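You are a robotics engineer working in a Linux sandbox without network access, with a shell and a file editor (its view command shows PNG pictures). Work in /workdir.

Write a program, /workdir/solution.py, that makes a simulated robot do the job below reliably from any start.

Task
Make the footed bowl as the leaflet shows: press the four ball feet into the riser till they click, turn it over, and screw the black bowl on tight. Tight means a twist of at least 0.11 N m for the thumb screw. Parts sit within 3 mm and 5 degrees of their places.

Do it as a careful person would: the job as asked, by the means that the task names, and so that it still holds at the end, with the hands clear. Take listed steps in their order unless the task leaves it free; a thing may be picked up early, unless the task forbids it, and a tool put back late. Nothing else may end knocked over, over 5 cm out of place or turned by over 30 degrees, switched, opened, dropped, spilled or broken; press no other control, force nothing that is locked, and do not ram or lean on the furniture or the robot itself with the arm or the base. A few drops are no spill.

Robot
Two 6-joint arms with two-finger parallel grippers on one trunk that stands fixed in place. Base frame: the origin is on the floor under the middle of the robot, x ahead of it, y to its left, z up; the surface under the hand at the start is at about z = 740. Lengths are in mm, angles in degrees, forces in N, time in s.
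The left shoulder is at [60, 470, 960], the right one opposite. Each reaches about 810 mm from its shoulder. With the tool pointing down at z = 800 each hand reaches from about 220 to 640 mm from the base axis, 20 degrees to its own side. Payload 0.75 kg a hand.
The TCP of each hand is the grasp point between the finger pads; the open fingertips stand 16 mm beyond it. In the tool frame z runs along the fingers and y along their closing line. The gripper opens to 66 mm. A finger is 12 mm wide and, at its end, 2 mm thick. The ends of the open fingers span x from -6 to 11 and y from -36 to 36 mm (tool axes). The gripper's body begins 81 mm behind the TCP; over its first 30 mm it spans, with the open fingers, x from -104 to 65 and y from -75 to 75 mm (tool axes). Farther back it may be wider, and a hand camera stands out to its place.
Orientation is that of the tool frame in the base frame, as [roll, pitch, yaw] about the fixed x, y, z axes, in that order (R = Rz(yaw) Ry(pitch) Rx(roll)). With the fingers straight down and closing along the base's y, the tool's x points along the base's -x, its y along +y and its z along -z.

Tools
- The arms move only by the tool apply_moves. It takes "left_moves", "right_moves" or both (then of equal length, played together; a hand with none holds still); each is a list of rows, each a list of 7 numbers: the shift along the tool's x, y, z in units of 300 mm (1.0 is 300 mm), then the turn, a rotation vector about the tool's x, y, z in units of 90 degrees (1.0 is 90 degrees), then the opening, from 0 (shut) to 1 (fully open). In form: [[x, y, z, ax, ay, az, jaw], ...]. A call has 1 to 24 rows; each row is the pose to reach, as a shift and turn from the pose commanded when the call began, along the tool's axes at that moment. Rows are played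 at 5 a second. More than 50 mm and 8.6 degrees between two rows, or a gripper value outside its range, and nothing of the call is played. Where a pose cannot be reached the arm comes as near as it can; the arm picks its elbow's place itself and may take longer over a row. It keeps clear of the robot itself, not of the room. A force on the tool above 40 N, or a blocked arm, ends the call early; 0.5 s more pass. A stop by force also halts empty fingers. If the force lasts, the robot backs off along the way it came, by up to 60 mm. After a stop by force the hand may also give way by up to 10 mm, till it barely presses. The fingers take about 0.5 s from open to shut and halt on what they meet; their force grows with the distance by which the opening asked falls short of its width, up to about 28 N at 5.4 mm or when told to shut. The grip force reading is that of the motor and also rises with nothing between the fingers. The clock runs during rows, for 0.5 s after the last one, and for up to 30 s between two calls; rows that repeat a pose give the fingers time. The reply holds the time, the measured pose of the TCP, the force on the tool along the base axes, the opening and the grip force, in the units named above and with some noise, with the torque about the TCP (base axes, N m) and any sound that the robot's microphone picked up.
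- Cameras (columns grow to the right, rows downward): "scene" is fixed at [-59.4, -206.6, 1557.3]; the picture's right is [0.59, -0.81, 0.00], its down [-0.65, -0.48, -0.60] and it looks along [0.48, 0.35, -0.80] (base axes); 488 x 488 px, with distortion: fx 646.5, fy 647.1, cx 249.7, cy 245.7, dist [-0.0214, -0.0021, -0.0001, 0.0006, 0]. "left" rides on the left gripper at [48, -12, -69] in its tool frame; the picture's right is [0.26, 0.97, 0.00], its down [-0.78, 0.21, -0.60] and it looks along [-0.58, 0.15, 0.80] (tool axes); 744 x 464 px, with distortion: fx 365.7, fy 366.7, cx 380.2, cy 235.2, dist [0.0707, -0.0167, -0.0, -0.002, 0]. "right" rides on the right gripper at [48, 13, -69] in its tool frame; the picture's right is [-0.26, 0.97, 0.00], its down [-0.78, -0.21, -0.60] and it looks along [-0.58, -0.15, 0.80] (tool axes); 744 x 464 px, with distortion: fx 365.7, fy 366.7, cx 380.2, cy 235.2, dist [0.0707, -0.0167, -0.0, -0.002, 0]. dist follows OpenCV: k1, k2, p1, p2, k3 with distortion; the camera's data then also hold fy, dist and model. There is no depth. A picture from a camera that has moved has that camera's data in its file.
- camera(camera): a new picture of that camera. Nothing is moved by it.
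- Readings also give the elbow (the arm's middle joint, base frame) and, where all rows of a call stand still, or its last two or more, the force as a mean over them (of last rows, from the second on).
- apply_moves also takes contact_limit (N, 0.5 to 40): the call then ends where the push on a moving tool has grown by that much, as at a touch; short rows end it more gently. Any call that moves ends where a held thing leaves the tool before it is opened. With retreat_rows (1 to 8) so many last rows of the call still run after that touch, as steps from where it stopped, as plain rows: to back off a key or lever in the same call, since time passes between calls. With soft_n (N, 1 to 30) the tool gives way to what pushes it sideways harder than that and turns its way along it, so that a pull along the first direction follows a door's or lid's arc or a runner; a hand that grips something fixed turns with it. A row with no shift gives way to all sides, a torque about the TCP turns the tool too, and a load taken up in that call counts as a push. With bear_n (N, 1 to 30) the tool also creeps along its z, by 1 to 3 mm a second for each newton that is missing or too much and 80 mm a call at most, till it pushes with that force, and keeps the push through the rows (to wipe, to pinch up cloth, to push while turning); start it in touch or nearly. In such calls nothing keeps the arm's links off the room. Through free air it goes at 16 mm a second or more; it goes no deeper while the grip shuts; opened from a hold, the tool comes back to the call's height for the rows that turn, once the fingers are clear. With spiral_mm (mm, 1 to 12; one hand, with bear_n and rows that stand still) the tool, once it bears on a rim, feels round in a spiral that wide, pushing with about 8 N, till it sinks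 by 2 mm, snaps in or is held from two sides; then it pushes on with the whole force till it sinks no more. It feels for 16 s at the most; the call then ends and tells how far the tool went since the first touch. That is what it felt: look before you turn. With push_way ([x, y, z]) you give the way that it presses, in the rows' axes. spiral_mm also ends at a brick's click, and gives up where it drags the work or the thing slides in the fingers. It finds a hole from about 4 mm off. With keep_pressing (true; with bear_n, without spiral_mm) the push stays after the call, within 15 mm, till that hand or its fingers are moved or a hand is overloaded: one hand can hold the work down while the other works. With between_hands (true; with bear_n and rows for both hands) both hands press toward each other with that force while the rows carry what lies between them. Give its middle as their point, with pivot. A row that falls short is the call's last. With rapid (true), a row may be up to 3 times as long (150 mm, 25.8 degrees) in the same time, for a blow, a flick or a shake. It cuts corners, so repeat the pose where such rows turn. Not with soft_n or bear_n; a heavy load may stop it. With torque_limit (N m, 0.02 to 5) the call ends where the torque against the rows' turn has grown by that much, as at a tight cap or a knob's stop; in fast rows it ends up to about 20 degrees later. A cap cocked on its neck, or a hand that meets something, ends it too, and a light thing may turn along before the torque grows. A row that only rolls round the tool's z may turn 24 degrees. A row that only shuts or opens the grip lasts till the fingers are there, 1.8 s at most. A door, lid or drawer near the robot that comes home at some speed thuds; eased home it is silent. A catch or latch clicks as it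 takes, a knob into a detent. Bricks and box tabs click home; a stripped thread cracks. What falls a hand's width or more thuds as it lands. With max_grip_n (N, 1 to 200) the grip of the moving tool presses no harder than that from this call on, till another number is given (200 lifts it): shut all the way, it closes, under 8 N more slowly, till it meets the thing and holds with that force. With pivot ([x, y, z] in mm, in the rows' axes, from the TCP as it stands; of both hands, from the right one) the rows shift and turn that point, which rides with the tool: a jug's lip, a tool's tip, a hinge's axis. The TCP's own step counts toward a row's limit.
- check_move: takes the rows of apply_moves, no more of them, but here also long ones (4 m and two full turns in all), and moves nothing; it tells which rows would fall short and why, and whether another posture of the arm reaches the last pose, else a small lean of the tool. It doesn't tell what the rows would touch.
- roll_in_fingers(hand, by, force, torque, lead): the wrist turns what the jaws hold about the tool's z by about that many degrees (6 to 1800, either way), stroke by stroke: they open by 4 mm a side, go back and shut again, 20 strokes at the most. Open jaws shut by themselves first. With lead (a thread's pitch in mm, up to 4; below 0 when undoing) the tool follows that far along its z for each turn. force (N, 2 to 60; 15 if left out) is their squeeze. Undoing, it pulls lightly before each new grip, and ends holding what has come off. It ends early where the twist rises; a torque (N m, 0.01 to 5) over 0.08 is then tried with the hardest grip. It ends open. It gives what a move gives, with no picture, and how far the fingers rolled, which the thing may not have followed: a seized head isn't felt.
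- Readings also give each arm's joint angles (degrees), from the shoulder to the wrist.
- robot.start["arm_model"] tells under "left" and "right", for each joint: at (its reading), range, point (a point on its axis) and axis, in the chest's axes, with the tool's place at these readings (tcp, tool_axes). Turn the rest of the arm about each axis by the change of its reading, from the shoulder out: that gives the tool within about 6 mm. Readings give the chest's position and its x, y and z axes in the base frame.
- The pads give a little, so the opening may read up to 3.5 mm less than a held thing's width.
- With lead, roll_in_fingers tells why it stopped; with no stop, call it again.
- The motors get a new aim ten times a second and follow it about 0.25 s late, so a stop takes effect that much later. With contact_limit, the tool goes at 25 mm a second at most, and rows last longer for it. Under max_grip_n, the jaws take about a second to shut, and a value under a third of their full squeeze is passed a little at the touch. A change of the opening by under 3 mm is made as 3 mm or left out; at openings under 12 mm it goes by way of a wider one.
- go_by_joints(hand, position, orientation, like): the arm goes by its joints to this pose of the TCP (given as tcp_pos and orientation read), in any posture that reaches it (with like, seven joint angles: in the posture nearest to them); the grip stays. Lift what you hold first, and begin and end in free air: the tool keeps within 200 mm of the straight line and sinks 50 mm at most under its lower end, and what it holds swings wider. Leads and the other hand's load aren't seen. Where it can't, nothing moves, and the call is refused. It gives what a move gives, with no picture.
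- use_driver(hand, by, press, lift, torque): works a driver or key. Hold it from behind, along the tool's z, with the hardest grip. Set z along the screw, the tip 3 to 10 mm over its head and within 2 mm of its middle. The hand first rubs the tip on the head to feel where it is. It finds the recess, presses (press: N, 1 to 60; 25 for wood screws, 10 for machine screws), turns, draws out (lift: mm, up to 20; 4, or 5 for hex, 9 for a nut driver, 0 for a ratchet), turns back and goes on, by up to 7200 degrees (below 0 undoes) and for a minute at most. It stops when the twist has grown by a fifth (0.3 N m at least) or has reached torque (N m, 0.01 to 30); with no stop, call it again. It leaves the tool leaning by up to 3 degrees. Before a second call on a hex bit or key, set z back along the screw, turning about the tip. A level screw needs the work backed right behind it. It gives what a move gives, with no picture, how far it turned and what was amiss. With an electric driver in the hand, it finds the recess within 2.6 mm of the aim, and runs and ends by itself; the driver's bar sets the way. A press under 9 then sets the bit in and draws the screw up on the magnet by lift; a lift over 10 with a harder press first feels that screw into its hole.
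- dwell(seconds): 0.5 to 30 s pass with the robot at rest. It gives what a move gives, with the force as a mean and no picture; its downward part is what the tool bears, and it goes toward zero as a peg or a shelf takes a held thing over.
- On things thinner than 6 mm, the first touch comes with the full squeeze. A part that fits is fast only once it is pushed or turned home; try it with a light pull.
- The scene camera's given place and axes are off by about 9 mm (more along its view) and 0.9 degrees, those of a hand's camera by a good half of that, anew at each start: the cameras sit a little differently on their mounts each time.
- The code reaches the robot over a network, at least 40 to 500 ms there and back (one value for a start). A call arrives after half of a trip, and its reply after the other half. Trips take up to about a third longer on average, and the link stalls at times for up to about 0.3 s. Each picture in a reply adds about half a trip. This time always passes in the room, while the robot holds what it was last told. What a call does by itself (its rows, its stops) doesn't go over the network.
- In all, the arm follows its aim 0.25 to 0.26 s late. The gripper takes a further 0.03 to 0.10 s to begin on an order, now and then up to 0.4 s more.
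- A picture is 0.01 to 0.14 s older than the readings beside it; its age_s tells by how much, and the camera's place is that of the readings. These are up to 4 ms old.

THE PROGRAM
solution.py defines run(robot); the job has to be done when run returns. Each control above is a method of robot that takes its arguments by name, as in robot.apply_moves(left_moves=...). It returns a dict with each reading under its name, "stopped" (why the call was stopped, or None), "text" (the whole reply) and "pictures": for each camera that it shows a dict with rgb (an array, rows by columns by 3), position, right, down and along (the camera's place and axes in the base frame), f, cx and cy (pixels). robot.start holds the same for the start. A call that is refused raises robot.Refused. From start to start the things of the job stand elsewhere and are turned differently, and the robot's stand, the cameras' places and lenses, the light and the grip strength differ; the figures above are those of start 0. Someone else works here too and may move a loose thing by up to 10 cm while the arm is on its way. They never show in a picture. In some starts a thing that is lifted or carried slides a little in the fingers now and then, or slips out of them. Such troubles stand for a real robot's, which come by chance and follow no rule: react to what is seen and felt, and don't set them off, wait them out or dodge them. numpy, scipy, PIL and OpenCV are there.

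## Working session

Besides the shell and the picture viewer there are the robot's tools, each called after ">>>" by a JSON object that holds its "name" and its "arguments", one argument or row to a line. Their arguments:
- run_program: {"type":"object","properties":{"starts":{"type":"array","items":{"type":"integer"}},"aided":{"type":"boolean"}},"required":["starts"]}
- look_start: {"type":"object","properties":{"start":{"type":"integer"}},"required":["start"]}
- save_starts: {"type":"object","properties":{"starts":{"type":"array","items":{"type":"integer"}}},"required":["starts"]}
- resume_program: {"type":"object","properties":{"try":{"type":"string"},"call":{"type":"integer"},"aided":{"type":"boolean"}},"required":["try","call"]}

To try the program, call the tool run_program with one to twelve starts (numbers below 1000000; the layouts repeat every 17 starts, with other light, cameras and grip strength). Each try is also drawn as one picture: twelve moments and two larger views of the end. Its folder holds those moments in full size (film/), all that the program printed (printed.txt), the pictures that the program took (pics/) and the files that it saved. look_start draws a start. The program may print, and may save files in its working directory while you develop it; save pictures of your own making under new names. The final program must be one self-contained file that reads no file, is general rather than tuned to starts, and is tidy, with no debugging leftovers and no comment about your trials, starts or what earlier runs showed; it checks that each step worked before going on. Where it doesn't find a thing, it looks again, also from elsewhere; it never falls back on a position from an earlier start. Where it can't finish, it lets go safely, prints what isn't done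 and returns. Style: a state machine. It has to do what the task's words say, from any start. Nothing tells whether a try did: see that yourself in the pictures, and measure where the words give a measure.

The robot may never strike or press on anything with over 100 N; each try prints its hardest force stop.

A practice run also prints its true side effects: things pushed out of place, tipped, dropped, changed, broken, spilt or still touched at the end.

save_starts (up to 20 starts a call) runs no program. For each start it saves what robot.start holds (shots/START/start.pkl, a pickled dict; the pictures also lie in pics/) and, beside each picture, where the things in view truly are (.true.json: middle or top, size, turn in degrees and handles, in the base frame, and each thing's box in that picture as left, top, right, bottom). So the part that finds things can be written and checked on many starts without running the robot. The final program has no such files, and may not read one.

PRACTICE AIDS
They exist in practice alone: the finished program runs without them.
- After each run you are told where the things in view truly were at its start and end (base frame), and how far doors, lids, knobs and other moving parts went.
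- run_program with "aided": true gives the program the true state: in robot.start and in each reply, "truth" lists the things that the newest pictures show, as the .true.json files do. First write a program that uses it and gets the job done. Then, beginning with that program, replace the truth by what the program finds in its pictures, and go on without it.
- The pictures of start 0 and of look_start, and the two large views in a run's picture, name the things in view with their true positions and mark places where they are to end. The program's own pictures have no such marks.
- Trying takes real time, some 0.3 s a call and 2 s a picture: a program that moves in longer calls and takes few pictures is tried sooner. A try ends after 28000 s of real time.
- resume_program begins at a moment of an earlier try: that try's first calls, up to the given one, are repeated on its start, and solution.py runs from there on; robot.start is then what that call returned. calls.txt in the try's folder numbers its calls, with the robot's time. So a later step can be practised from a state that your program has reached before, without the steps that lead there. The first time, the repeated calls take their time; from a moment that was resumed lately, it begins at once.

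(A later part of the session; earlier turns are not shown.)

```bash
cd /workdir; wc -l parts/*.py; cat parts/10_base.py parts/20_view.py
```

```text
   206 parts/10_base.py
   220 parts/20_view.py
   141 parts/30_things.py
   125 parts/32_riser.py
   149 parts/34_bowl.py
   342 parts/40_arm.py
   212 parts/50_room.py
  1004 parts/60_job.py
  2399 total
"""Build the footed bowl: feet into the riser, riser turned over, bowl screwed on.

Lengths are in mm and angles in degrees.  The hand cameras are calibrated on the
grid of the cutting mat and on the fingertips while the job runs, and every
grasp and fit is aimed by a fresh picture.
"""
import copy  #dev
import traceback  #dev
from dataclasses import dataclass
from enum import Enum, auto

import cv2
import numpy as np
from scipy import ndimage
from scipy.optimize import least_squares
from scipy.spatial.transform import Rotation

# ---------------------------------------------------------------- dimensions

TABLE_Z = 740.0
MAT_Z = 749.0
GRID_PITCH = 20.0
BALL_R = 12.1
PIN_R = 4.0
PIN_END = 21.7                  # from the ball's middle to the end of its pin
RISER_R = 55.0
RISER_H = 18.0
RISER_CHAMFER = 1.0
SOCKET_RING = 38.0
SOCKET_R = 4.4
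BORE_R = 3.4
SEATED = 11.0                   # from the riser's face to the middle of a fitted ball
STANDING_TOP = MAT_Z + BALL_R + SEATED + RISER_H
SEAT_DEPTH = 3.0
INSERT_R = 3.0                  # of the threaded hole in the seat
INSERT_DEPTH = 2.0              # under the riser's face
FOOT_R = 27.0                   # of the bowl's foot
BOWL_R = 68.0
BOWL_H = 50.0
BOWL_WALL = 2.3
BOWL_FLOOR = 46.0               # under its rim
BOWL_HOLE_R = 3.6
BOWL_ON_RISER = STANDING_TOP - SEAT_DEPTH + BOWL_H
HEAD_R = 13.0
HEAD_H = 14.0
SCREW_H = 34.0
SCREW_SHAPE = [[(11, 0), (13.2, 2.3), (13.2, 13.7), (11, 16)],   # head, collar and shank: radius, depth under the top
               [(8.7, 16), (8.7, 22.4)], [(2.8, 22.4), (2.8, 33.3), (2.2, 34)]]
COLLAR_DEPTH = 22.4             # of the collar's face, under the head's top
SCREW_TOP = 787.0               # of its head, in its holder
SCREW_SET = BOWL_ON_RISER - BOWL_FLOOR + 27.0   # the same, set in the riser
SCREW_TRAVEL = 6.0              # from there till it is tight

SHOULDER = {"left": np.array([60.0, 470.0, 960.0]), "right": np.array([60.0, -470.0, 960.0])}
HANDED = {"left": -1.0, "right": 1.0}
UPPER_ARM = np.array([60.0, 0.0, 300.0])
FOREARM = 299.7
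HAND = 199.7
JOINT_LOW = np.array([-170.0, -100.0, 32.0, -170.0, -100.0, -170.0])
JOINT_HIGH = np.array([170.0, 66.0, 172.0, 170.0, 121.0, 170.0])
JOINT_RESERVE = np.array([2.0, 2.0, 7.0, 2.0, 2.0, 2.0])        # beyond these, for the small moves at the work
FULL_OPEN = 66.0
UP = np.array([0.0, 0.0, 1.0])


class Setback(Exception):
    """A step did not work; it may be tried again."""


# ------------------------------------------------------------------ geometry

def rot_x(angle):
    c, s = np.cos(np.radians(angle)), np.sin(np.radians(angle))
    return np.array([[1, 0, 0], [0, c, -s], [0, s, c]])


def rot_y(angle):
    c, s = np.cos(np.radians(angle)), np.sin(np.radians(angle))
    return np.array([[c, 0, s], [0, 1, 0], [-s, 0, c]])


def rot_z(angle):
    c, s = np.cos(np.radians(angle)), np.sin(np.radians(angle))
    return np.array([[c, -s, 0], [s, c, 0], [0, 0, 1]])


def turn(vector):
    """The rotation matrix of a rotation vector."""
    return cv2.Rodrigues(np.radians(np.asarray(vector, float)))[0]


def turn_of(matrix):
    """The rotation vector of a rotation matrix."""
    return Rotation.from_matrix(matrix).as_rotvec(degrees=True)


def length(v):
    return np.linalg.norm(v, axis=-1)


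def span(a, b):
    """The level distance between points."""
    return length((a - b)[..., :2])


def unit(v):
    v = np.asarray(v, float)
    return v / np.maximum(length(v), 1e-12)[..., None]


def angle_between(a, b):
    return np.degrees(np.arccos(np.clip(np.sum(unit(a) * unit(b), -1), -1, 1)))


def swing(a, b):
    """The smallest rotation that takes direction a to direction b."""
    return turn(unit(np.cross(a, b)) * angle_between(a, b))


def bearing(v):
    return np.degrees(np.arctan2(v[1], v[0]))


def level(heading):
    """The level unit vector(s) with that heading."""
    a = np.radians(heading)
    return np.stack([np.cos(a), np.sin(a), np.zeros_like(a)], -1)


def at_height(point, z):
    return np.array([point[0], point[1], z], float)


def across(axis):
    """Two unit vectors at right angles to an axis and to each other."""
    u = unit(np.cross(axis, [1.0, 0, 0] if abs(axis[0]) < 0.8 else [0, 1.0, 0]))
    return u, np.cross(axis, u)


def ring(axis, count):
    """Unit vectors evenly spread round an axis."""
    u, v = across(unit(axis))
    a = np.arange(count)[:, None] * 2 * np.pi / count
    return np.cos(a) * u + np.sin(a) * v


def tool_axes(heading, lean=0.0, roll=0.0):
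    """Fingers down, leaning toward the heading; with no roll the camera is on the low side."""
    return rot_z(heading) @ rot_y(180 - lean) @ rot_z(roll)


# ---------------------------------------------------------------- kinematics

def linkage(side, q):
    """TCP, tool axes, elbow and wrist for six joint angles."""
    s = HANDED[side]
    waist = rot_z(s * q[0])
    elbow = SHOULDER[side] + waist @ rot_y(q[1]) @ UPPER_ARM
    fore = waist @ rot_y(q[1] + q[2] - 90)
    wrist = elbow + FOREARM * fore[:, 0]
    axes = fore @ rot_x(s * q[3]) @ rot_y(q[4]) @ rot_x(s * q[5]) @ rot_y(90)
    return wrist + HAND * axes[:, 2], axes, elbow, wrist


def jacobian(side, q):
    """Shift (mm) and turn (degrees) of the TCP for a degree of each joint."""
    s = HANDED[side]
    tcp, axes, elbow, wrist = linkage(side, q)
    waist = rot_z(s * q[0])
    fore = waist @ rot_y(q[1] + q[2] - 90) @ rot_x(s * q[3])
    hinges = np.array([s * UP, waist[:, 1], waist[:, 1], s * fore[:, 0], fore[:, 1], s * axes[:, 2]])
    points = np.array([SHOULDER[side], SHOULDER[side], elbow, wrist, wrist, wrist])
    return np.vstack([np.radians(np.cross(hinges, tcp - points).T), hinges.T])


def postures(side, tcp, axes):
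    """The elbow-up joint angles, wrist bent either way, that reach a pose."""
    s = HANDED[side]
    wrist = tcp - HAND * axes[:, 2] - SHOULDER[side]
    upper, far = length(UPPER_ARM), length(wrist)
    if not 60 < far < upper + FOREARM:
        return []
    offset = np.degrees(np.arctan2(UPPER_ARM[0], UPPER_ARM[2]))
    lift = np.arccos((upper ** 2 + far ** 2 - FOREARM ** 2) / (2 * upper * far))
    fold = np.arccos((upper ** 2 + FOREARM ** 2 - far ** 2) / (2 * upper * FOREARM))
    heading = bearing(wrist)
    q2 = np.degrees(np.arctan2(length(wrist[:2]), wrist[2]) - lift) - offset
    q3 = 180 - np.degrees(fold) + offset
    m = (rot_z(heading) @ rot_y(q2 + q3 - 90)).T @ axes @ rot_y(-90)
    return [np.array([s * heading, q2, q3,
                      s * np.degrees(np.arctan2(b * m[1, 0], -b * m[2, 0])),
                      b * np.degrees(np.arccos(np.clip(m[0, 0], -1, 1))),
                      s * np.degrees(np.arctan2(b * m[0, 1], b * m[0, 2]))]) for b in (1, -1)]


def joints_at(side, tcp, axes, near):
    """The joint angles of a pose that lies close to that of the angles `near`."""
    weight = np.array([1, 1, 1, 3, 3, 3.0])
    q = np.array(near, float)
    for _ in range(3):
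        p, r = linkage(side, q)[:2]
        miss = np.r_[tcp - p, turn_of(axes @ r.T)] * weight
        j = jacobian(side, q) * weight[:, None]
        q += np.linalg.solve(j.T @ j + 0.01 * np.eye(6), j.T @ miss)
    return q


# ------------------------------------------------------------------ pictures

class View:
    """A picture together with the place and the lens of its camera."""

    def __init__(self, picture):
        self.rgb = np.asarray(picture["rgb"], np.float32)
        self.pos = np.array(picture["position"], float)
        u, _, vt = np.linalg.svd(np.array([picture["right"], picture["down"], picture["along"]], float).T)
        self.axes = u @ vt
        self.lens = np.array([[picture["f"], 0, picture["cx"]],
                              [0, picture.get("fy", picture["f"]), picture["cy"]], [0, 0, 1.0]])
        self.dist = np.array(picture.get("dist", np.zeros(5)), float)
        self.soft = cv2.GaussianBlur(self.rgb, (0, 0), 1.0)
        self.light = cv2.GaussianBlur(255 * (self.rgb / 255) ** 2.2, (0, 0), 1.0)
        self.fingers = np.zeros(self.rgb.shape[:2], bool)

    def project(self, points):
        c = (np.asarray(points, float) - self.pos) @ self.axes
        depth = np.maximum(c[..., 2], 1e-3)
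        x, y = np.clip(c[..., 0] / depth, -1.7, 1.7), np.clip(c[..., 1] / depth, -1.7, 1.7)
        r = x * x + y * y
        k1, k2, p1, p2, k3 = self.dist
        gain = 1 + r * (k1 + r * (k2 + r * k3))
        u = x * gain + 2 * p1 * x * y + p2 * (r + 2 * x * x)
        v = y * gain + p1 * (r + 2 * y * y) + 2 * p2 * x * y
        return np.stack([self.lens[0, 0] * u + self.lens[0, 2], self.lens[1, 1] * v + self.lens[1, 2]], -1)

    def rays(self, pixels):
        pixels = np.asarray(pixels, float)
        flat = cv2.undistortPoints(pixels.reshape(-1, 1, 2), self.lens, self.dist).reshape(pixels.shape)
        return unit(np.concatenate([flat, np.ones_like(flat[..., :1])], -1)) @ self.axes.T

    def on_level(self, pixels, z):
        """Where the pixels' rays meet the level plane at height z."""
        d = self.rays(pixels)
        return self.pos + d * ((z - self.pos[2]) / np.minimum(d[..., 2], -1e-3))[..., None]

    def pixels_per_mm(self, point):
        return self.lens[0, 0] / max((point - self.pos) @ self.axes[:, 2], 1.0)

    def inside(self, pixels, margin=2):
        h, w = self.rgb.shape[:2]
        u, v = pixels[..., 0], pixels[..., 1]
        return (u >= margin) & (u <= w - 1 - margin) & (v >= margin) & (v <= h - 1 - margin)

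    def shows(self, pixels, margin=2):
        """Which pixels lie in the picture and off the hand's own fingers."""
        return self.inside(pixels, margin) & (sample(self.fingers.astype(np.float32), pixels) < 0.5)


def sample(image, pixels):
    """Bilinear values of an image at an array of (column, row) places."""
    flat = np.asarray(pixels, float).reshape(-1, 2)
    planes = image[..., None] if image.ndim == 2 else image
    values = [ndimage.map_coordinates(planes[..., k], flat[:, ::-1].T, order=1, mode="nearest")
              for k in range(planes.shape[2])]
    return np.stack(values, -1).reshape(np.shape(pixels)[:-1] + image.shape[2:])


def seek_edges(image, pixels, normals, reach):
    """Along each normal, the steepest rise of a grey image or change of a colour one, and its size."""
    steps = np.arange(-reach - 0.5, reach + 0.6, 0.5)
    profile = sample(image, pixels[:, None] + steps[:, None] * normals[:, None])
    slope = profile[:, 2:] - profile[:, :-2]
    if image.ndim == 3:
        slope = length(slope)
    best = np.clip(slope.argmax(1), 1, slope.shape[1] - 2)
    rows = np.arange(len(best))
    a, b, c = (slope[rows, best + k] for k in (-1, 0, 1))
    shift = steps[best + 1] + 0.25 * np.clip((a - c) / np.minimum(a - 2 * b + c, -1e-6), -2, 2)
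    return pixels + shift[:, None] * normals, np.where(b >= np.maximum(a, c), b, 0.0)


def mat_mask(view):
    red, green, blue = np.moveaxis(cv2.GaussianBlur(view.rgb, (0, 0), 2.0), -1, 0)
    return (green > 1.1 * red) & (green > 45) & (green > blue) & (blue > 0.65 * green)


# ------------------------------------------------------------ the mat's grid

def grid_lines(view, border):
    """Points on the mat's pale lines, left of y = border: their rays, the normals of the lines' planes, weights."""
    grey = np.log(view.rgb.mean(2) + 5)
    gx, gy, xx, xy, yy = (ndimage.gaussian_filter(grey, 1.6, order=o)
                          for o in ((0, 1), (1, 0), (0, 2), (1, 1), (2, 0)))
    mat = ndimage.binary_erosion(mat_mask(view) & ~view.fingers, iterations=6)
    if mat.sum() < 3000:
        return None
    spread = np.hypot((xx - yy) / 2, xy)
    ridge, along = spread - (xx + yy) / 2, spread + (xx + yy) / 2
    tilt = 0.5 * np.arctan2(2 * xy, xx - yy) + np.pi / 2
    nx, ny = np.cos(tilt), np.sin(tilt)
    off = (gx * nx + gy * ny) / np.maximum(ridge, 1e-9)
    floor = max(0.0015, 3.5 * np.median(np.abs(xx[mat])))
    rows, cols = np.nonzero(mat & (ridge > floor) & (np.abs(along) < 0.45 * ridge) & (np.abs(off) < 0.6))
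    if len(rows) < 150:
        return None
    keep = slice(None, None, len(rows) // 3000 + 1)
    at = rows[keep], cols[keep]
    pixels = np.c_[at[1] + off[at] * nx[at], at[0] + off[at] * ny[at]]
    rays = view.rays(pixels)
    planes = unit(np.cross(rays, view.rays(pixels + np.c_[-ny[at], nx[at]])))
    weight = np.minimum(ridge[at], np.percentile(ridge[at], 70))
    steep = (rays[:, 2] < -0.3) & (view.on_level(pixels, MAT_Z)[:, 1] > border)
    if steep.sum() < 150:
        return None
    return rays[steep] @ view.axes, planes[steep] @ view.axes, weight[steep] / weight[steep].mean()


def grid_heading(view, lines):
    """The heading of the mat's lines, within 45 degrees of straight ahead."""
    _, planes, weight = lines
    normal = planes @ view.axes.T
    return np.degrees(np.angle(np.sum(weight * np.exp(4j * np.arctan2(-normal[:, 0], normal[:, 1]))))) / 4


def fit_grid(lines, pos, axes, spread):
    """Correct a camera's pose in the grid's frame, given with its covariance.

    Returns the correction (shift, turn) and the covariance left, or None.
    """
    rays, planes, weight = lines
    prior = np.linalg.inv(spread)
    twist = np.zeros(3)
    for scale in (0.15, 0.1, 0.07, 0.05, 0.04, 0.04):
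        normal = planes @ (turn(twist) @ axes).T
        runs = (np.abs(normal[:, 1]) < np.abs(normal[:, 0])).astype(int)
        miss = normal[np.arange(len(runs)), runs]
        j = np.radians(np.cross(normal, np.eye(3)[runs]))
        w = weight / (1 + (miss / scale) ** 2) ** 2 / 0.15 ** 2
        hold = np.linalg.inv(spread[3:, 3:])
        twist -= np.linalg.solve(j.T @ (j * w[:, None]) + hold, j.T @ (w * miss) + hold @ twist)
    straight = np.abs(miss) < 0.15
    if straight.sum() < 120:
        return None
    rays, weight, fixed = rays[straight], weight[straight], 1 - runs[straight]
    rows = np.arange(len(rays))

    d = rays @ (turn(twist) @ axes).T
    slope = d[rows, fixed] / -d[:, 2]
    band = 3 * np.sqrt(spread[2, 2]) + 1
    heights = pos[2] + np.arange(-band, band, 0.25)
    waves = weight * np.exp(2j * np.pi * (pos[fixed] + heights[:, None] * slope) / GRID_PITCH)
    sums = np.stack([waves[:, fixed == k].sum(1) for k in (0, 1)], 1)
    best = np.abs(sums).sum(1).argmax()
    if np.abs(sums[best]).sum() < 0.45 * weight.sum():
        return None
    x = np.r_[-np.angle(sums[best]) * GRID_PITCH / (2 * np.pi), heights[best] - pos[2], twist]

    for scale in (4, 3, 2, 1.5, 1, 1, 0.8, 0.8):
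        d = rays @ (turn(x[3:]) @ axes).T
        height = pos[2] + x[2]
        slope = d[rows, fixed] / -d[:, 2]
        miss = (pos[fixed] + x[fixed] + height * slope + GRID_PITCH / 2) % GRID_PITCH - GRID_PITCH / 2
        pull = height * (np.eye(3)[fixed] + slope[:, None] * UP) / -d[:, 2:]
        pixel = length(pull) / 366
        j = np.c_[fixed == 0, fixed == 1, slope, np.radians(np.cross(d, pull))] / pixel[:, None]
        miss = miss / pixel
        w = weight / (1 + (miss / scale) ** 2) ** 2 / 3.0 ** 2
        known = j.T @ (j * w[:, None]) + prior
        x -= np.linalg.solve(known, j.T @ (w * miss) + prior @ x)
    if np.average(np.abs(miss) < 1.2, weights=weight) < 0.5 or x @ prior @ x > 80:
        return None
    return x, np.linalg.inv(known)


# ---------------------------------------------------------------- fingertips

def fingertip_edges(width):
    """Points on the outline of both fingertips as the hand camera sees it, and the outline's way."""
    points, ways = [], []
    for s in (-1, 1):
        corner = np.array([-1.2, s * width / 2, 16])
        for run, steps, sense in (([10, 0, 0], np.linspace(0.15, 0.8, 8), -s),
                                  ([-7.95, s * 2.2, -22], np.linspace(0.06, 0.8, 10), s)):
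            points.append(corner + np.outer(steps, run))
            ways.append(np.tile(sense * unit(run), (len(steps), 1)))
    return np.vstack(points), np.vstack(ways)


def fit_fingertips(view, tcp, axes, width):
    """How far the camera sits from its assumed place on the hand (tool axes), or None."""
    points, ways = fingertip_edges(width)

    def outline(shift):
        return view.project(tcp + (points - shift[..., None, :]) @ axes.T)

    way = unit(view.project(tcp + (points + ways) @ axes.T) - outline(np.zeros(3)))
    normals = np.c_[-way[:, 1], way[:, 0]]
    bright = view.soft.max(2)
    side, deep = np.arange(-10, 10.1, 1.25), np.arange(-20, 20.1, 2.0)
    shifts = np.stack(np.meshgrid(side, side, deep), -1).reshape(-1, 3) @ (axes.T @ view.axes).T
    pixels, grey = outline(shifts), np.log(bright + 10)
    contrast = np.clip(sample(grey, pixels + 4 * normals) - sample(grey, pixels - 4 * normals), -0.7, 0.7)
    shift = shifts[contrast.mean(1).argmax()]
    for reach in (7, 4, 3):
        edges, size = seek_edges(bright, outline(shift), normals, reach)
        fit = least_squares(lambda s: np.sum((outline(s) - edges) * normals, 1) * (size > 6),
                            shift, loss="cauchy", f_scale=0.7)
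        shift = fit.x
    agree = ((np.abs(fit.fun) < 1.2) & (size > 6)).reshape(2, -1).mean(1)
    return shift if agree.min() > 0.8 else None


FINGER_SHAPE = np.array([[9.3, -0.3, 16.5], [-1.8, -0.3, 16.5], [9.3, 2, 16.5], [-10, 1.7, -6], [19, 14, -22],
                         [-24, 5, -42], [27, 3, -45], [26, 22, -42]])
KNUCKLE_SHAPE = np.array([[x, y, z] for x, z in ((30, -42), (30, -62), (-24, -42)) for y in (0, 28)])


def finger_mask(view, tcp, axes, width):
    """The pixels that the hand's own fingers cover."""
    mask = np.zeros(view.rgb.shape[:2], np.uint8)
    for s in (-1, 1):
        for shape in (FINGER_SHAPE, KNUCKLE_SHAPE):
            corners = view.project(tcp + ((shape + [0, width / 2, 0]) * [1, s, 1]) @ axes.T)
            cv2.fillConvexPoly(mask, cv2.convexHull(corners.astype(np.int32)), 1)
    return mask.astype(bool)
```

```bash
cd /workdir; cat parts/30_things.py parts/34_bowl.py
```

```text
# ---------------------------------------------------------------------- feet

def goldness(rgb):
    """About 0.5 on a ball, 0.15 or less on the mat and on wood."""
    green, blue = rgb[..., 1], rgb[..., 2]
    return (green - blue) / (green + blue + 12)


def tint(rgb):
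    """How far a colour is from the pale one of a pin: near 0 on it, 0.4 on the mat or a ball."""
    red, green = rgb[..., 0], rgb[..., 1]
    return np.abs(goldness(rgb)) + 2 * np.maximum(green - red, 0) / (green + red + 12) + 0.4 * np.exp(-red / 45)


def gold_spots(view):
    """The middle pixels and radii of the round golden patches in a picture."""
    gold = ndimage.binary_fill_holes((goldness(view.soft) > 0.3) & (view.soft[..., 1] > 30) & ~view.fingers)
    depth = cv2.distanceTransform(gold.astype(np.uint8), cv2.DIST_L2, 5)
    spots = []
    while depth.max() > 5 and len(spots) < 30:
        row, col = np.unravel_index(depth.argmax(), depth.shape)
        spots.append((np.array([col, row], float), float(depth[row, col])))
        cv2.circle(depth, (int(col), int(row)), int(1.7 * spots[-1][1]), 0, -1)
    return spots


def ball_outline(view, centre, count=48):
    ray = centre - view.pos
    sine = BALL_R / length(ray)
    return view.project(centre + BALL_R * (np.sqrt(1 - sine ** 2) * ring(ray, count) - sine * unit(ray)))


def fit_ball(view, guess, slack=5.0):
    """A ball's middle from its outline, within about `slack` mm of a guess, or None."""
    gold = goldness(view.soft)
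    outline, scale = ball_outline(view, guess), view.pixels_per_mm(guess)
    normals = unit(outline - outline.mean(0))
    steps = np.arange(-slack * scale, slack * scale + 1, max(scale / 2, 1))
    shifts = np.stack(np.meshgrid(steps, steps), -1).reshape(-1, 1, 2)
    rim = max(1.5 * scale, 2) * normals
    drop = np.clip(sample(gold, outline + shifts - rim) - sample(gold, outline + shifts + rim), -0.2, 0.25)
    pixel = view.project(guess) + shifts[drop.mean(1).argmax(), 0]
    centre = view.pos + view.rays(pixel) * length(guess - view.pos)
    for image, reach in ((gold, 2.5 * scale + 2), (gold, scale + 2), (view.light[..., 2], 2.5)):
        outline = ball_outline(view, centre)
        edges, size = seek_edges(-image if image is gold else image, outline, normals, reach)
        usable = view.shows(edges + 2 * normals) & (size > (0.015 if image is gold else 0.7))
        usable &= sample(gold, edges - rim) > sample(gold, edges + rim) + 0.08
        if usable.sum() < 16:
            return None
        fit = least_squares(lambda c: np.sum((ball_outline(view, c) - edges) * normals, 1)[usable],
                            centre, loss="cauchy", f_scale=0.5)
        centre = fit.x
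    agree = normals[usable][np.abs(fit.fun) < 1.0]
    return centre if len(agree) >= 16 and length(agree.mean(0)) < 0.65 else None


def has_ball(view, centre):
    return bool(np.median(goldness(sample(view.soft, view.project(centre + 8 * ring(centre - view.pos, 16))))) > 0.3)


def pin_scores(view, centre, ways, edge, pale):
    """How well the picture shows a pin, pale or in shade, along each way, judged `edge` pixels off its outline."""
    ray = unit(centre + 17 * ways - view.pos)
    side = unit(np.cross(ways, ray))
    tilt = np.cross(side, ways)
    tilt *= -np.sign(np.sum(ways * ray, 1) * np.sum(tilt * ray, 1))[:, None]
    points, normals = [], []
    for s in (-1, 1):
        for reach in (13.5, 15.5, 17.5, 19.5):
            points.append(reach * ways + s * PIN_R * side)
            normals.append(s * side)
    for a in np.radians([45, 75, 105, 135]):
        points.append((PIN_END - 0.3) * ways + (PIN_R - 0.4) * (np.cos(a) * side + np.sin(a) * tilt))
        normal = unit(np.cross(np.cos(a) * tilt - np.sin(a) * side, ray))
        normals.append(normal * np.sign(np.sum(normal * ways, 1))[:, None])
    points, normals = centre + np.stack(points, 1), np.stack(normals, 1)
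    step = normals * edge / view.pixels_per_mm(centre)
    inner, outer = view.project(points - step), view.project(points + step)
    pin, around = sample(view.soft, inner), sample(view.soft, outer)
    if pale:
        contrast = np.log1p(np.maximum(tint(around) - tint(pin), 0) / 0.02) * np.clip((0.3 - tint(pin)) / 0.15, 0, 1)
    else:
        contrast = np.log1p(length(np.log((around + 10) / (pin + 10))) / 0.1) * (pin[..., 0] > 0.9 * pin[..., 1])
    sight = unit(points - view.pos)
    hidden = ((length(np.cross(sight, centre - view.pos)) < BALL_R + 0.3) & (np.sum((points - centre) * sight, -1) > 0)
              | ~view.shows(inner))
    parts = np.where(hidden, 0.15, contrast).reshape(len(ways), 3, 4).mean(2)
    return np.sqrt(parts).mean(1) ** 2


def find_pin(sights, ways, pale=True, likely=None):
    """The way in which a pin points, from (view, ball's middle) pairs and ways to start from, and its score."""
    for edge, spread in ((None, 7.0), (1.8, 2.5), (1.3, 0.8), (1.3, 0.0)):
        scores = np.mean([np.sqrt(pin_scores(view, centre, ways, edge or max(view.pixels_per_mm(centre), 2), pale))
                          for view, centre in sights], 0) ** 2
        if likely is not None:
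            scores /= 1 + (angle_between(ways, likely) / 12) ** 2
        best = ways[scores.argmax()]
        steps = np.radians(spread) * np.linspace(-1.5, 1.5, 11)[:, None]
        u, v = across(best)
        ways = unit(best + (steps * u)[:, None] + steps * v).reshape(-1, 3)
    return best, scores.max()


def resting_ways():
    """The ways in which the pin of a foot on a level surface can point."""
    return np.array([np.sin(np.radians(tilt)) * level(heading) - np.cos(np.radians(tilt)) * UP
                     for tilt in (66, 81, 92, 110, 125, 140, 155, 168, 179) for heading in np.arange(0, 360, 6.0)])


def gold_things(views, room, known=()):
    """The middles of the golden things besides the known ones; their heights tell feet from the screw."""
    golds = [goldness(view.soft) for view in views]

    def votes(point):
        cast = []
        for view, gold in zip(views, golds):
            spokes = ring(point - view.pos, 12)
            inner, outer = view.project(point + 8 * spokes), view.project(point + 19 * spokes)
            if view.shows(inner).all() and length(point - view.pos) < 480 and not room.hides(view.pos, point):
                cast.append((view.pos, np.clip(sample(gold, inner) - sample(gold, outer), -0.1, 0.25).mean() - 0.1))
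        return cast

    def support(guess):
        point, cast = guess
        return sum(vote for eye, vote in cast
                   if all(length(np.cross(unit(point - eye), other - eye)) > 18 for other in found))

    found, guesses = list(known), []
    for view in views:
        for pixel, radius in gold_spots(view):
            for z in (room.floor(view.on_level(pixel, MAT_Z + BALL_R)) + BALL_R, SCREW_TOP - HEAD_H / 2):
                point = view.on_level(pixel, z)
                if 7 < radius / view.pixels_per_mm(point) < 19 and room.within_work(point):
                    guesses.append((point, votes(point)))
    while guesses and support(best := max(guesses, key=support)) > 0.06:
        found.append(best[0])
    return found[len(known):]


# ---------------------------------------------------------------------- bowl

def colourfulness(rgb):
    top = rgb.max(-1)
    return (top - rgb.min(-1)) / (top + 30)


def blackness(rgb):
    return np.clip((0.18 - colourfulness(rgb)) / 0.08, 0, 1) * (rgb.max(-1) < 190)


def find_bowl(views, places):
    return find_drum(views, places, blackness, BOWL_R, 0.0, 10)


def turned_points(top, axis, profile, count=96):
    """Points on a round body, given by (radius, depth under its top) pairs, with its axis pointing up."""
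    radii, depths = np.array(profile, float).T[:, :, None, None]
    return (top + radii * ring(axis, count) - depths * axis).reshape(-1, 3)


def turned_outline(view, top, axis, shape):
    """Points on the outline of a round body of convex parts in a picture, and the outline's outward normals."""
    parts = []
    for profile in shape:
        points = turned_points(top, axis, profile)
        hull = cv2.convexHull(view.project(points).astype(np.float32), returnPoints=False).ravel()
        loop = points[np.r_[hull, hull[0]]]
        run = np.r_[0, np.cumsum(length(np.diff(view.project(loop), axis=0)))]
        parts.append(np.array([np.interp(np.linspace(0, run[-1], 80, endpoint=False), run, c) for c in loop.T]).T)
    hulls = [view.project(part).astype(np.float32) for part in parts]
    points, normals = [], []
    for part, hull in zip(parts, hulls):
        normal = unit(np.roll(hull, 1, 0) - np.roll(hull, -1, 0))[:, ::-1] * [1, -1]
        normal *= np.sign(np.sum(normal * (hull - hull.mean(0)), 1))[:, None]
        free = [all(other is hull or cv2.pointPolygonTest(other, pixel.tolist(), True) < -2 for other in hulls)
                for pixel in hull]
        points.append(part[free])
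        normals.append(normal[free])
    return np.vstack(points), np.vstack(normals)


def fit_turned(views, top, axis, shape, outside, slack, tilt_slack, more=lambda top, axis: []):
    """Lay a round body's outline on the edges where `outside` rises in the pictures.

    `more` gives further misses of a pose.  Returns the middle of its top, its axis,
    and the share of its visible outline that agrees.
    """
    images, first = [outside(view) for view in views], (top, axis)
    widest = np.max(slack)
    for reach in (widest, widest / 2, min(widest / 2, 2.0), 1.0):
        marks, visible = [], 0
        for view, image in zip(views, images):
            points, normals = turned_outline(view, top, axis, shape)
            pixels = view.project(points)
            edges, size = seek_edges(image, pixels, normals, reach * view.pixels_per_mm(top) + 1)
            shown = view.shows(edges + 3 * normals) & view.shows(edges - 3 * normals)
            sound = shown & (size > 0.12 * np.percentile(size * shown, 85))
            marks.append((view, points[sound] - top, edges[sound], normals[sound]))
            visible += shown.sum()
        spokes = np.array(across(axis))

        def misses(x):
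            rotation = turn(x[3:] @ spokes)
            return np.concatenate([np.sum((view.project(top + x[:3] + arms @ rotation.T) - edges) * normals, 1)
                                   for view, arms, edges, normals in marks]
                                  + [more(top + x[:3], rotation @ axis), (top + x[:3] - first[0]) / slack,
                                     np.degrees(rotation @ axis - first[1]) / tilt_slack])

        fit = least_squares(misses, np.zeros(5), loss="cauchy", f_scale=0.4 + reach / 4)
        top, axis = top + fit.x[:3], turn(fit.x[3:] @ spokes) @ axis
    return top, axis, np.sum(np.abs(fit.fun[:sum(len(mark[1]) for mark in marks)]) < 1.5) / max(visible, 15)


def off_bowl(view):
    """A picture that rises from the bowl's dark grey to whatever is behind it."""
    return colourfulness(view.soft) + 0.1 * np.log(view.soft.max(2) + 10)


def find_bowl_hole(view, guess, axis, slack):
    """The place of the hole in the bowl's floor, in the plane through a guess, or None."""
    image = np.dstack([np.log(view.soft + 8), 4 * colourfulness(view.soft)])
    spokes = ring(axis, 16)
    for reach, step in ((slack, 0.7), (0.8, 0.2)):
        places = guess + level_grid(np.zeros(3), reach, step)[:, :2] @ np.array(across(axis))
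        inner, outer, beyond = (sample(image, view.project(places[:, None] + (BOWL_HOLE_R + by) * spokes))
                                for by in (-0.9, 0.9, 2.7))
        scores = (np.sqrt(length(inner - outer)) - np.sqrt(length(outer - beyond))).mean(1)
        guess = places[scores.argmax()]
    return guess if scores.max() > 0.2 else None


def fit_bowl(views, rim, axis, slack, tilt_slack, **options):
    """The middle of the bowl's rim, its axis, and how well they fit."""
    return fit_turned(views, rim, axis, [[(BOWL_R, 0)]], off_bowl, slack, tilt_slack, **options)


def fit_held_bowl(view, rim, way):
    """The middle of a held bowl's rim and the way to its floor (tool axes), or None.

    They are sought round their usual values: the bowl may have swung or slid between the pads,
    but hardly across them.  Its hole and both edges of its rim tell how far.
    """
    tcp, axes = view.tool

    def project(points):
        return view.project(tcp + points @ axes.T)

    hole = find_bowl_hole(view, tcp + axes @ (rim + BOWL_FLOOR * way), -axes @ way, 14.0)
    if hole is None:
        return None
    eye, ray = (view.pos - tcp) @ axes, unit(hole - view.pos) @ axes
    spokes = ring(way, 150)
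    spokes = spokes[view.inside(project(rim + BOWL_R * spokes), -40) & ((spokes[:, 0] > -0.05) | (spokes[:, 1] > 0.6))]
    best = np.array([length(hole - view.pos) + 5, 0, 0])
    for blur, step, counts in ((2.0, 1.0, (13, 4, 10)), (1.0, 0.4, (4, 4, 4))):
        image = np.log(cv2.GaussianBlur(view.rgb, (0, 0), blur) + 10)
        tries = best + step * np.stack(np.meshgrid(*(np.arange(-n, n + 1) for n in counts)), -1).reshape(-1, 3)
        turns = Rotation.from_rotvec(np.c_[tries[:, 1:], np.zeros(len(tries))], degrees=True).as_matrix()
        ways, arms = turns @ way, np.einsum("nij,kj->nki", turns, spokes)
        rims = eye + tries[:, :1] * ray - BOWL_FLOOR * ways
        crosswise = (rims - rim + BOWL_H / 2 * (ways - way))[:, 1]
        scores = -(crosswise / 1.5) ** 2 - (tries[:, 1] / 2) ** 2 - (tries[:, 2] / 5) ** 2
        for radius in (BOWL_R, BOWL_R - BOWL_WALL):
            points = rims[:, None] + radius * arms
            pixels = project(points)
            side = blur * unit(project(points + np.cross(ways[:, None], arms)) - pixels)[..., ::-1] * [1, -1]
            contrast, shown = length(sample(image, pixels + side) - sample(image, pixels - side)), view.inside(pixels)
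            scores += 15 * np.sum(np.log1p(contrast / 0.05) * shown, 1) / shown.sum(1).clip(20)
        best = tries[scores.argmax()]
    return rims[scores.argmax()], ways[scores.argmax()]


def off_brass(view):
    """A picture that rises from the screw's brass, golden or glaring, to whatever is behind it."""
    return -np.maximum(np.minimum(goldness(view.soft), 0.45), 0.35 * np.clip((view.soft[..., 0] - 205) / 40, 0, 1))


def has_head(views, top):
    """Whether the pictures show the screw's head, golden or glaring, at this place in the black bowl."""
    colours = np.array([sample(view.soft, view.project(top + 6 * ring(UP, 16))) for view in views])
    return bool(np.median(colours[..., 0] / 255 + 2 * goldness(colours), 1).mean() > 0.7)


def fit_screw(views, poses, slack, tilt_slack, parts=3):
    """The middle of the top of the screw's head, its axis and how well they fit, from the best of some guesses."""
    return max((fit_turned(views, top, axis, SCREW_SHAPE[:parts], off_brass, slack, tilt_slack)
                for top, axis in poses), key=lambda fit: fit[2])
```

```bash
cd /workdir; cat parts/40_arm.py
```

```text
# ---------------------------------------------------------------------- arms

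class Calibration:
    """A Kalman filter for the errors between an arm's readings and its true pose."""

    JOINTS, TILT, MOUNT, AIM = slice(0, 5), slice(5, 7), slice(7, 10), slice(10, 13)
    HEADING, ORIGIN, LIFT, LOCAL = 13, slice(14, 16), 16, slice(17, 23)
    LOCAL_SIZE = np.array([0.6, 0.6, 0.6, 0.12, 0.12, 0.12])

    def __init__(self, side, mount, aim):
        self.side, self.mount, self.aim = side, mount, aim
        self.x = np.zeros(23)
        self.spread = np.diag(np.r_[0.7, 0.7, 3, 3, 3, 0.5, 0.5, 5, 5, 5, 0.5, 0.5, 0.5,
                                    3, 30, 30, 3, self.LOCAL_SIZE] ** 2)
        self.grid_fits = 0
        self.finger_fits = 0
        self.settled = False
        self.border = -180.0
        self.last = None

    def frame(self, x):
        """The rotation and shift from the arm's own frame to that of the mat's grid."""
        root, pivot, back = SHOULDER[self.side], np.array([400.0, 0, 0]), rot_z(-x[self.HEADING])
        rotation = back @ turn([*x[self.TILT], 0])
        return rotation, pivot + back @ (root - pivot) - rotation @ root + [*-x[self.ORIGIN], x[self.LIFT]]

    def tool(self, q, x=None):
        """The true TCP and tool axes at these joint readings."""
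        x = self.x if x is None else x
        tcp, axes = linkage(self.side, q + np.r_[0, x[self.JOINTS]])[:2]
        (rotation, shift), local = self.frame(x), x[self.LOCAL]
        return rotation @ tcp + shift + local[:3], turn(local[3:]) @ rotation @ axes

    def camera(self, q, x=None):
        x = self.x if x is None else x
        tcp, axes = self.tool(q, x)
        axes = axes @ turn(x[self.AIM])
        return tcp + axes @ (self.mount + x[self.MOUNT]), axes @ self.aim

    def postures(self, tcp, axes, reserve=0.0):
        """The joint readings within the joints' ranges at which the tool truly has this pose."""
        (rotation, shift), local = self.frame(self.x), self.x[self.LOCAL]
        found = postures(self.side, rotation.T @ (tcp - shift - local[:3]), rotation.T @ turn(local[3:]).T @ axes)
        found = [q - np.r_[0, self.x[self.JOINTS]] for q in found]
        return [q for q in found if np.all(q > JOINT_LOW - reserve) and np.all(q < JOINT_HIGH + reserve)]

    def learn(self, slopes, change, left):
        """Take in that quantities with these slopes changed so, and have this covariance left."""
        before = slopes @ self.spread @ slopes.T
        gain = self.spread @ slopes.T @ np.linalg.inv(before)
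        self.x = self.x + gain @ change
        self.spread = self.spread - gain @ (before - left) @ gain.T

    def fade(self, q):
        """Errors that belong to one posture fade as the arm leaves it."""
        keep = np.ones(len(self.x))
        keep[self.LOCAL] = 0.9 * np.exp(-length(q - (q if self.last is None else self.last)) / 40)
        self.x = self.x * keep
        self.spread = self.spread * np.outer(keep, keep)
        self.spread[self.LOCAL, self.LOCAL] += np.diag((1 - keep[self.LOCAL] ** 2) * self.LOCAL_SIZE ** 2)
        self.last = q

    def loosen(self):
        """Allow that the mat has slid a little."""
        self.spread[self.ORIGIN, self.ORIGIN] += 3.0 ** 2 * np.eye(2)
        self.spread[self.HEADING, self.HEADING] += 0.7 ** 2

    def see_fingers(self, view, q, width):
        view.pos, view.axes = self.camera(q)
        tcp, axes = self.tool(q)
        shift = fit_fingertips(view, tcp, axes, width)
        if shift is None:
            return
        slopes = np.eye(len(self.x))[self.MOUNT]
        before = slopes @ self.spread @ slopes.T
        if shift @ np.linalg.solve(before + np.eye(3), shift) < 25:
            left = np.linalg.inv(np.linalg.inv(before) + np.eye(3) / 0.6 ** 2)
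            self.learn(slopes, left @ shift / 0.6 ** 2, left)
            self.finger_fits += 1

    def see_grid(self, view, q):
        view.pos, view.axes = self.camera(q)
        lines = grid_lines(view, self.border)
        if lines is None or (self.grid_fits == 0 and len(lines[0]) < 600):
            return False
        if self.grid_fits == 0:
            self.x[self.HEADING] += grid_heading(view, lines)
        pos, axes = self.camera(q)
        slopes = np.zeros((6, len(self.x)))
        for k, step in enumerate(0.05 * np.eye(len(self.x))):
            p, r = self.camera(q, self.x + step)
            slopes[:, k] = np.r_[p - pos, turn_of(r @ axes.T)] / 0.05
        if not self.settled:
            self.spread[self.ORIGIN, self.ORIGIN] += 30.0 ** 2 * np.eye(2)
        fit = fit_grid(lines, pos - MAT_Z * UP, axes, slopes @ self.spread @ slopes.T)
        if fit is None:
            return False
        self.learn(slopes, *fit)
        for _ in range(2):
            p, r = self.camera(q)
            rest = np.r_[pos + fit[0][:3] - p, turn_of(turn(fit[0][3:]) @ axes @ r.T)]
            self.learn(slopes, rest, slopes @ self.spread @ slopes.T)
        self.grid_fits += 1
        return True


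class Arm:
    """One arm: its readings, its camera, and moves that allow for sag and friction."""

    HEAVY_POINT = np.array([-6.0, 0, -123])
    SAG = np.array([0, 2.89, 1.45, 11.1, 6.2, 108])               # degrees for each metre of its lever
    STIFFNESS = np.array([1.35, 4.6, 4.0, 1.15, 1.6, 0.5])        # N m for each degree
    FRICTION = np.array([0.35, -0.05, 0.31, 0.08, 0.1, 0.33])     # degrees
    LOAD_FRICTION = np.array([0, 0.54, 0.2, 0, 0, 0])

    def __init__(self, robot, side, readings):
        self.robot, self.side, self.readings = robot, side, readings
        view = View(robot.start["pictures"][side])
        tcp, axes = self.read_pose()
        self.cal = Calibration(side, axes.T @ (view.pos - tcp), axes.T @ view.axes)
        self.aimed = self.q - self.sag(self.q)
        self.goal, self.way = self.q, np.zeros(6)
        self.opening = min(self.width, FULL_OPEN)
        self.astray, self.clicked = False, False
        free = np.pad(~finger_mask(view, tcp, axes, FULL_OPEN), 1).astype(np.uint8)
        self.blank, self.window = view, cv2.distanceTransform(free, cv2.DIST_L2, 3)[1:-1, 1:-1]

    def reading(self, name):
        return np.array(self.readings[self.side + "_" + name], float)

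    def read_pose(self):
        roll, pitch, yaw = self.reading("orientation")
        return self.reading("tcp_pos"), rot_z(yaw) @ rot_y(pitch) @ rot_x(roll)

    @property
    def q(self):
        return joints_at(self.side, *self.read_pose(), np.delete(self.reading("joint angles"), 2))

    @property
    def width(self):
        return float(self.reading("width"))

    def pose(self):
        return self.cal.tool(self.q)

    def look(self):
        """A picture from the hand camera, with the camera's true pose."""
        view = View(self.robot.camera(camera=self.side)["pictures"][self.side])
        axes = view.axes @ self.cal.aim.T
        q = joints_at(self.side, view.pos - axes @ self.cal.mount, axes, self.q)
        if self.cal.finger_fits < 4 and self.width > 60:
            self.cal.see_fingers(view, q, self.width)
        view.q, (view.pos, view.axes) = q, self.cal.camera(q)
        view.fingers = finger_mask(view, *self.cal.tool(q), self.width)
        self.place(view)
        return view

    def place(self, view):
        """Give a picture its camera's true pose, learning from the grid in it."""
        self.cal.fade(view.q)
        view.on_grid = self.cal.see_grid(view, view.q)
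        view.pos, view.axes = self.cal.camera(view.q)
        view.tool = self.cal.tool(view.q)

    def would_show(self, q, points):
        """Which points a picture from a posture would show well."""
        view = self.blank
        view.pos, view.axes = self.cal.camera(q)
        return (sample(self.window, view.project(points)) > 20) & (length(points - view.pos) < 1.5 * (view.pos[2] - MAT_Z))

    def slopes(self, q, point):
        """How a point of the tool shifts, in the arm's own frame, for a degree of each joint."""
        j = jacobian(self.side, q)
        return j[:3] + np.radians(np.cross(j[3:].T, linkage(self.side, q)[1] @ point)).T

    def sag(self, q):
        """How far the joints come to rest beyond their command, friction aside."""
        return -np.degrees(self.slopes(q, self.HEAVY_POINT)[2]) / 1000 * self.SAG

    def command_for(self, q, push=0.0, point=np.zeros(3)):
        """The command that brings the joints to q, each moving its present way, while a point presses down."""
        lag = self.sag(q) + push * np.degrees(self.slopes(q, point)[2]) / 1000 / self.STIFFNESS
        friction = np.maximum(self.FRICTION + self.LOAD_FRICTION * np.abs(lag), 0.08)
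        return q - lag + self.way * friction

    def send(self, commands, **options):
        """Play joint commands as rows of tool poses."""
        tcp, axes = linkage(self.side, self.aimed)[:2]
        rows = []
        for command in commands:
            p, r = linkage(self.side, command)[:2]
            rows.append([*(axes.T @ (p - tcp) / 300), *(turn_of(axes.T @ r) / 90), self.opening / FULL_OPEN])
        reply = self.robot.apply_moves(**{self.side + "_moves": np.array(rows).tolist()}, **options)
        self.aimed = commands[-1]
        self.take(reply)

    def take(self, reply):
        self.readings.update(reply)
        self.clicked |= any(line.startswith("heard") and ("snap" in line or "click" in line)
                            for line in reply["text"].splitlines())
        if reply["stopped"]:
            self.astray = True
            raise Setback(reply["stopped"])

    def follow(self, path, pace=30.0, push=0.0):
        """Move through joint angles at `pace` mm a row, easing out at the end, pressing down with `push`."""
        path = np.vstack([self.q, path])
        steps = np.diff(path, axis=0)
        moves = [jacobian(self.side, q) @ step for q, step in zip(path, steps)]
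        cost = [max(length(m[:3]) / pace, length(m[3:]) / min(6.0, pace / 3), np.abs(s).max() / 12, 1e-6)
                for m, s in zip(moves, steps)]
        marks = np.r_[0, np.cumsum(cost)]
        tail = np.array([0.9, 0.35, 0.1, 0.0])
        body = np.linspace(marks[-1], 0.9, max(int(np.ceil(marks[-1] - 0.9)), 0) + 1)[1:-1]
        commands, last = [], path[0]
        for left in np.r_[body, tail[tail < 0.8 * marks[-1]]]:
            q = np.array([np.interp(marks[-1] - left, marks, joint) for joint in path.T])
            moving = np.abs(q - last) > 0.04
            self.way = np.where(moving, np.sign(q - last), self.way)
            last = np.where(moving, q, last)
            commands.append(self.command_for(q, push))
        self.goal = last
        commands = self.spaced(commands + commands[-1:])
        for k in range(0, len(commands), 24):
            self.send(commands[k:k + 24])

    def glide(self, tcp, axes, pace=15.0):
        """Move the tool straight to a pose."""
        self.follow(self.line_to((tcp, axes)), pace)

    def shift(self, by, pace=15.0):
        tcp, axes = self.pose()
        self.glide(tcp + by, axes, pace)

    def back_off(self, distance, ways):
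        """Move the tool along the first of these ways that the arm can go."""
        tcp, axes = self.pose()
        paths = [path for way in ways if (path := line_path(self, self.q, (tcp + distance * way, axes)))]
        if paths:
            self.follow(paths[0], 15.0)

    def line_to(self, *poses):
        path = line_path(self, self.q, *poses)
        if path is None:
            raise Setback("a pose is out of the arm's reach")
        return path

    def where(self, point):
        """The place of a point that is given in the tool's frame."""
        tcp, axes = self.pose()
        return tcp + axes @ point

    def step(self, q, push=0.0, point=np.zeros(3), rows=1):
        """A small move toward joint angles; only joints with some way to go change their way."""
        self.way = np.where(np.abs(q - self.goal) > 0.03, np.sign(q - self.goal), self.way)
        self.goal = np.where(np.abs(q - self.goal) > 0.03, q, self.goal)
        command = self.command_for(q, push, point)
        self.send(self.spaced([(self.aimed + command) / 2] + [command] * rows))

    def twist(self, by, pace=20.0, rest=0):
        """Turn the last joint alone, clockwise about the way the fingers point; gives the torque against that."""
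        change = np.r_[np.zeros(5), HANDED[self.side] * by]
        parts = int(abs(by) / pace) + 1
        self.send([self.aimed + change * min(k + 1, parts) / parts for k in range(parts + rest)])
        self.goal, self.way[5] = self.goal + change, np.sign(change[5])
        return -self.reading("moment") @ self.read_pose()[1][:, 2]

    def wrist_shift(self, q, point, shift):
        """The turn of the two light wrist joints that shifts a point of the tool sideways."""
        j = (self.cal.frame(self.cal.x)[0] @ self.slopes(q, point))[:2, 3:5]
        return np.r_[0, 0, 0, np.linalg.solve(j.T @ j + 0.1 * np.eye(2), j.T @ shift[:2]), 0]

    def spaced(self, commands):
        """The commands with more put between any two that are too far apart for a row."""
        out, last = [], self.aimed
        for command in commands:
            (p, r), (p0, r0) = linkage(self.side, command)[:2], linkage(self.side, last)[:2]
            parts = int(max(length(p - p0) / 45, length(turn_of(r @ r0.T)) / 8)) + 1
            out += [last + (command - last) * (k + 1) / parts for k in range(parts)]
            last = command
        return out

    def resync(self):
        """Make the commanded pose known again after a call that moved it by itself."""
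        self.way = np.zeros(6)
        command = self.command_for(self.q)
        tcp, axes = linkage(self.side, command)[:2]
        orientation = Rotation.from_matrix(axes).as_euler("xyz", degrees=True)
        self.take(self.robot.go_by_joints(hand=self.side, position=tcp.tolist(), orientation=orientation.tolist(),
                                          like=np.insert(command, 2, 0).tolist()))
        self.aimed, self.astray = command, False

    def grip(self, opening, rows=2):
        self.opening = opening
        self.send([self.aimed] * rows)

    def shut_on(self, name, least, most):
        """Shut the fingers, and see by their opening that they have the thing."""
        self.grip(0, 3)
        if not least < self.width < most:
            raise Setback("the fingers missed the " + name)


class Feeler:
    """Small, soft moves of a held thing's tip, kept on their aim by the light wrist joints."""

    def __init__(self, arm, axes, tip):
        self.arm, self.axes, self.tip = arm, axes, tip
        self.trim = np.zeros(6)

    def place(self):
        return self.arm.where(self.tip)

    def goal_for(self, target):
        return self.arm.line_to((target - self.axes @ self.tip, self.axes))[-1] + self.trim

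    def aim(self, target, push=0.0):
        self.arm.step(self.goal_for(target), push, self.tip)
        self.trim += 0.8 * self.arm.wrist_shift(self.arm.q, self.tip, target - self.place())

    def circle(self, middle, step):
        """One step of a spiral round a place, bearing lightly on what lies under the tip."""
        target = middle + 0.72 * np.sqrt(step) * level(175 * np.sqrt(step))
        self.aim(at_height(target, min(middle[2] - 2, self.place()[2] - 1.5)), 2)

    def feel_in(self, mouth, depth):
        """Lower the tip onto a hole and feel round for it; true once it has sunk that deep."""
        for height in (6, 4, 2.5, 2, 0.5, -1):
            self.aim(mouth + height * UP)
        for step in range(5):
            self.circle(mouth, step)
            while mouth[2] - 12 < (height := self.place()[2]) < mouth[2] - 3:
                self.aim(at_height(mouth, height - 2), 3)
                if height - self.place()[2] < 0.5:
                    break
            if self.place()[2] < mouth[2] - depth:
                print("   in after", step, self.place() - mouth)  #dev
                return True
        print("   not in", self.place() - mouth)  #dev
        return False
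```

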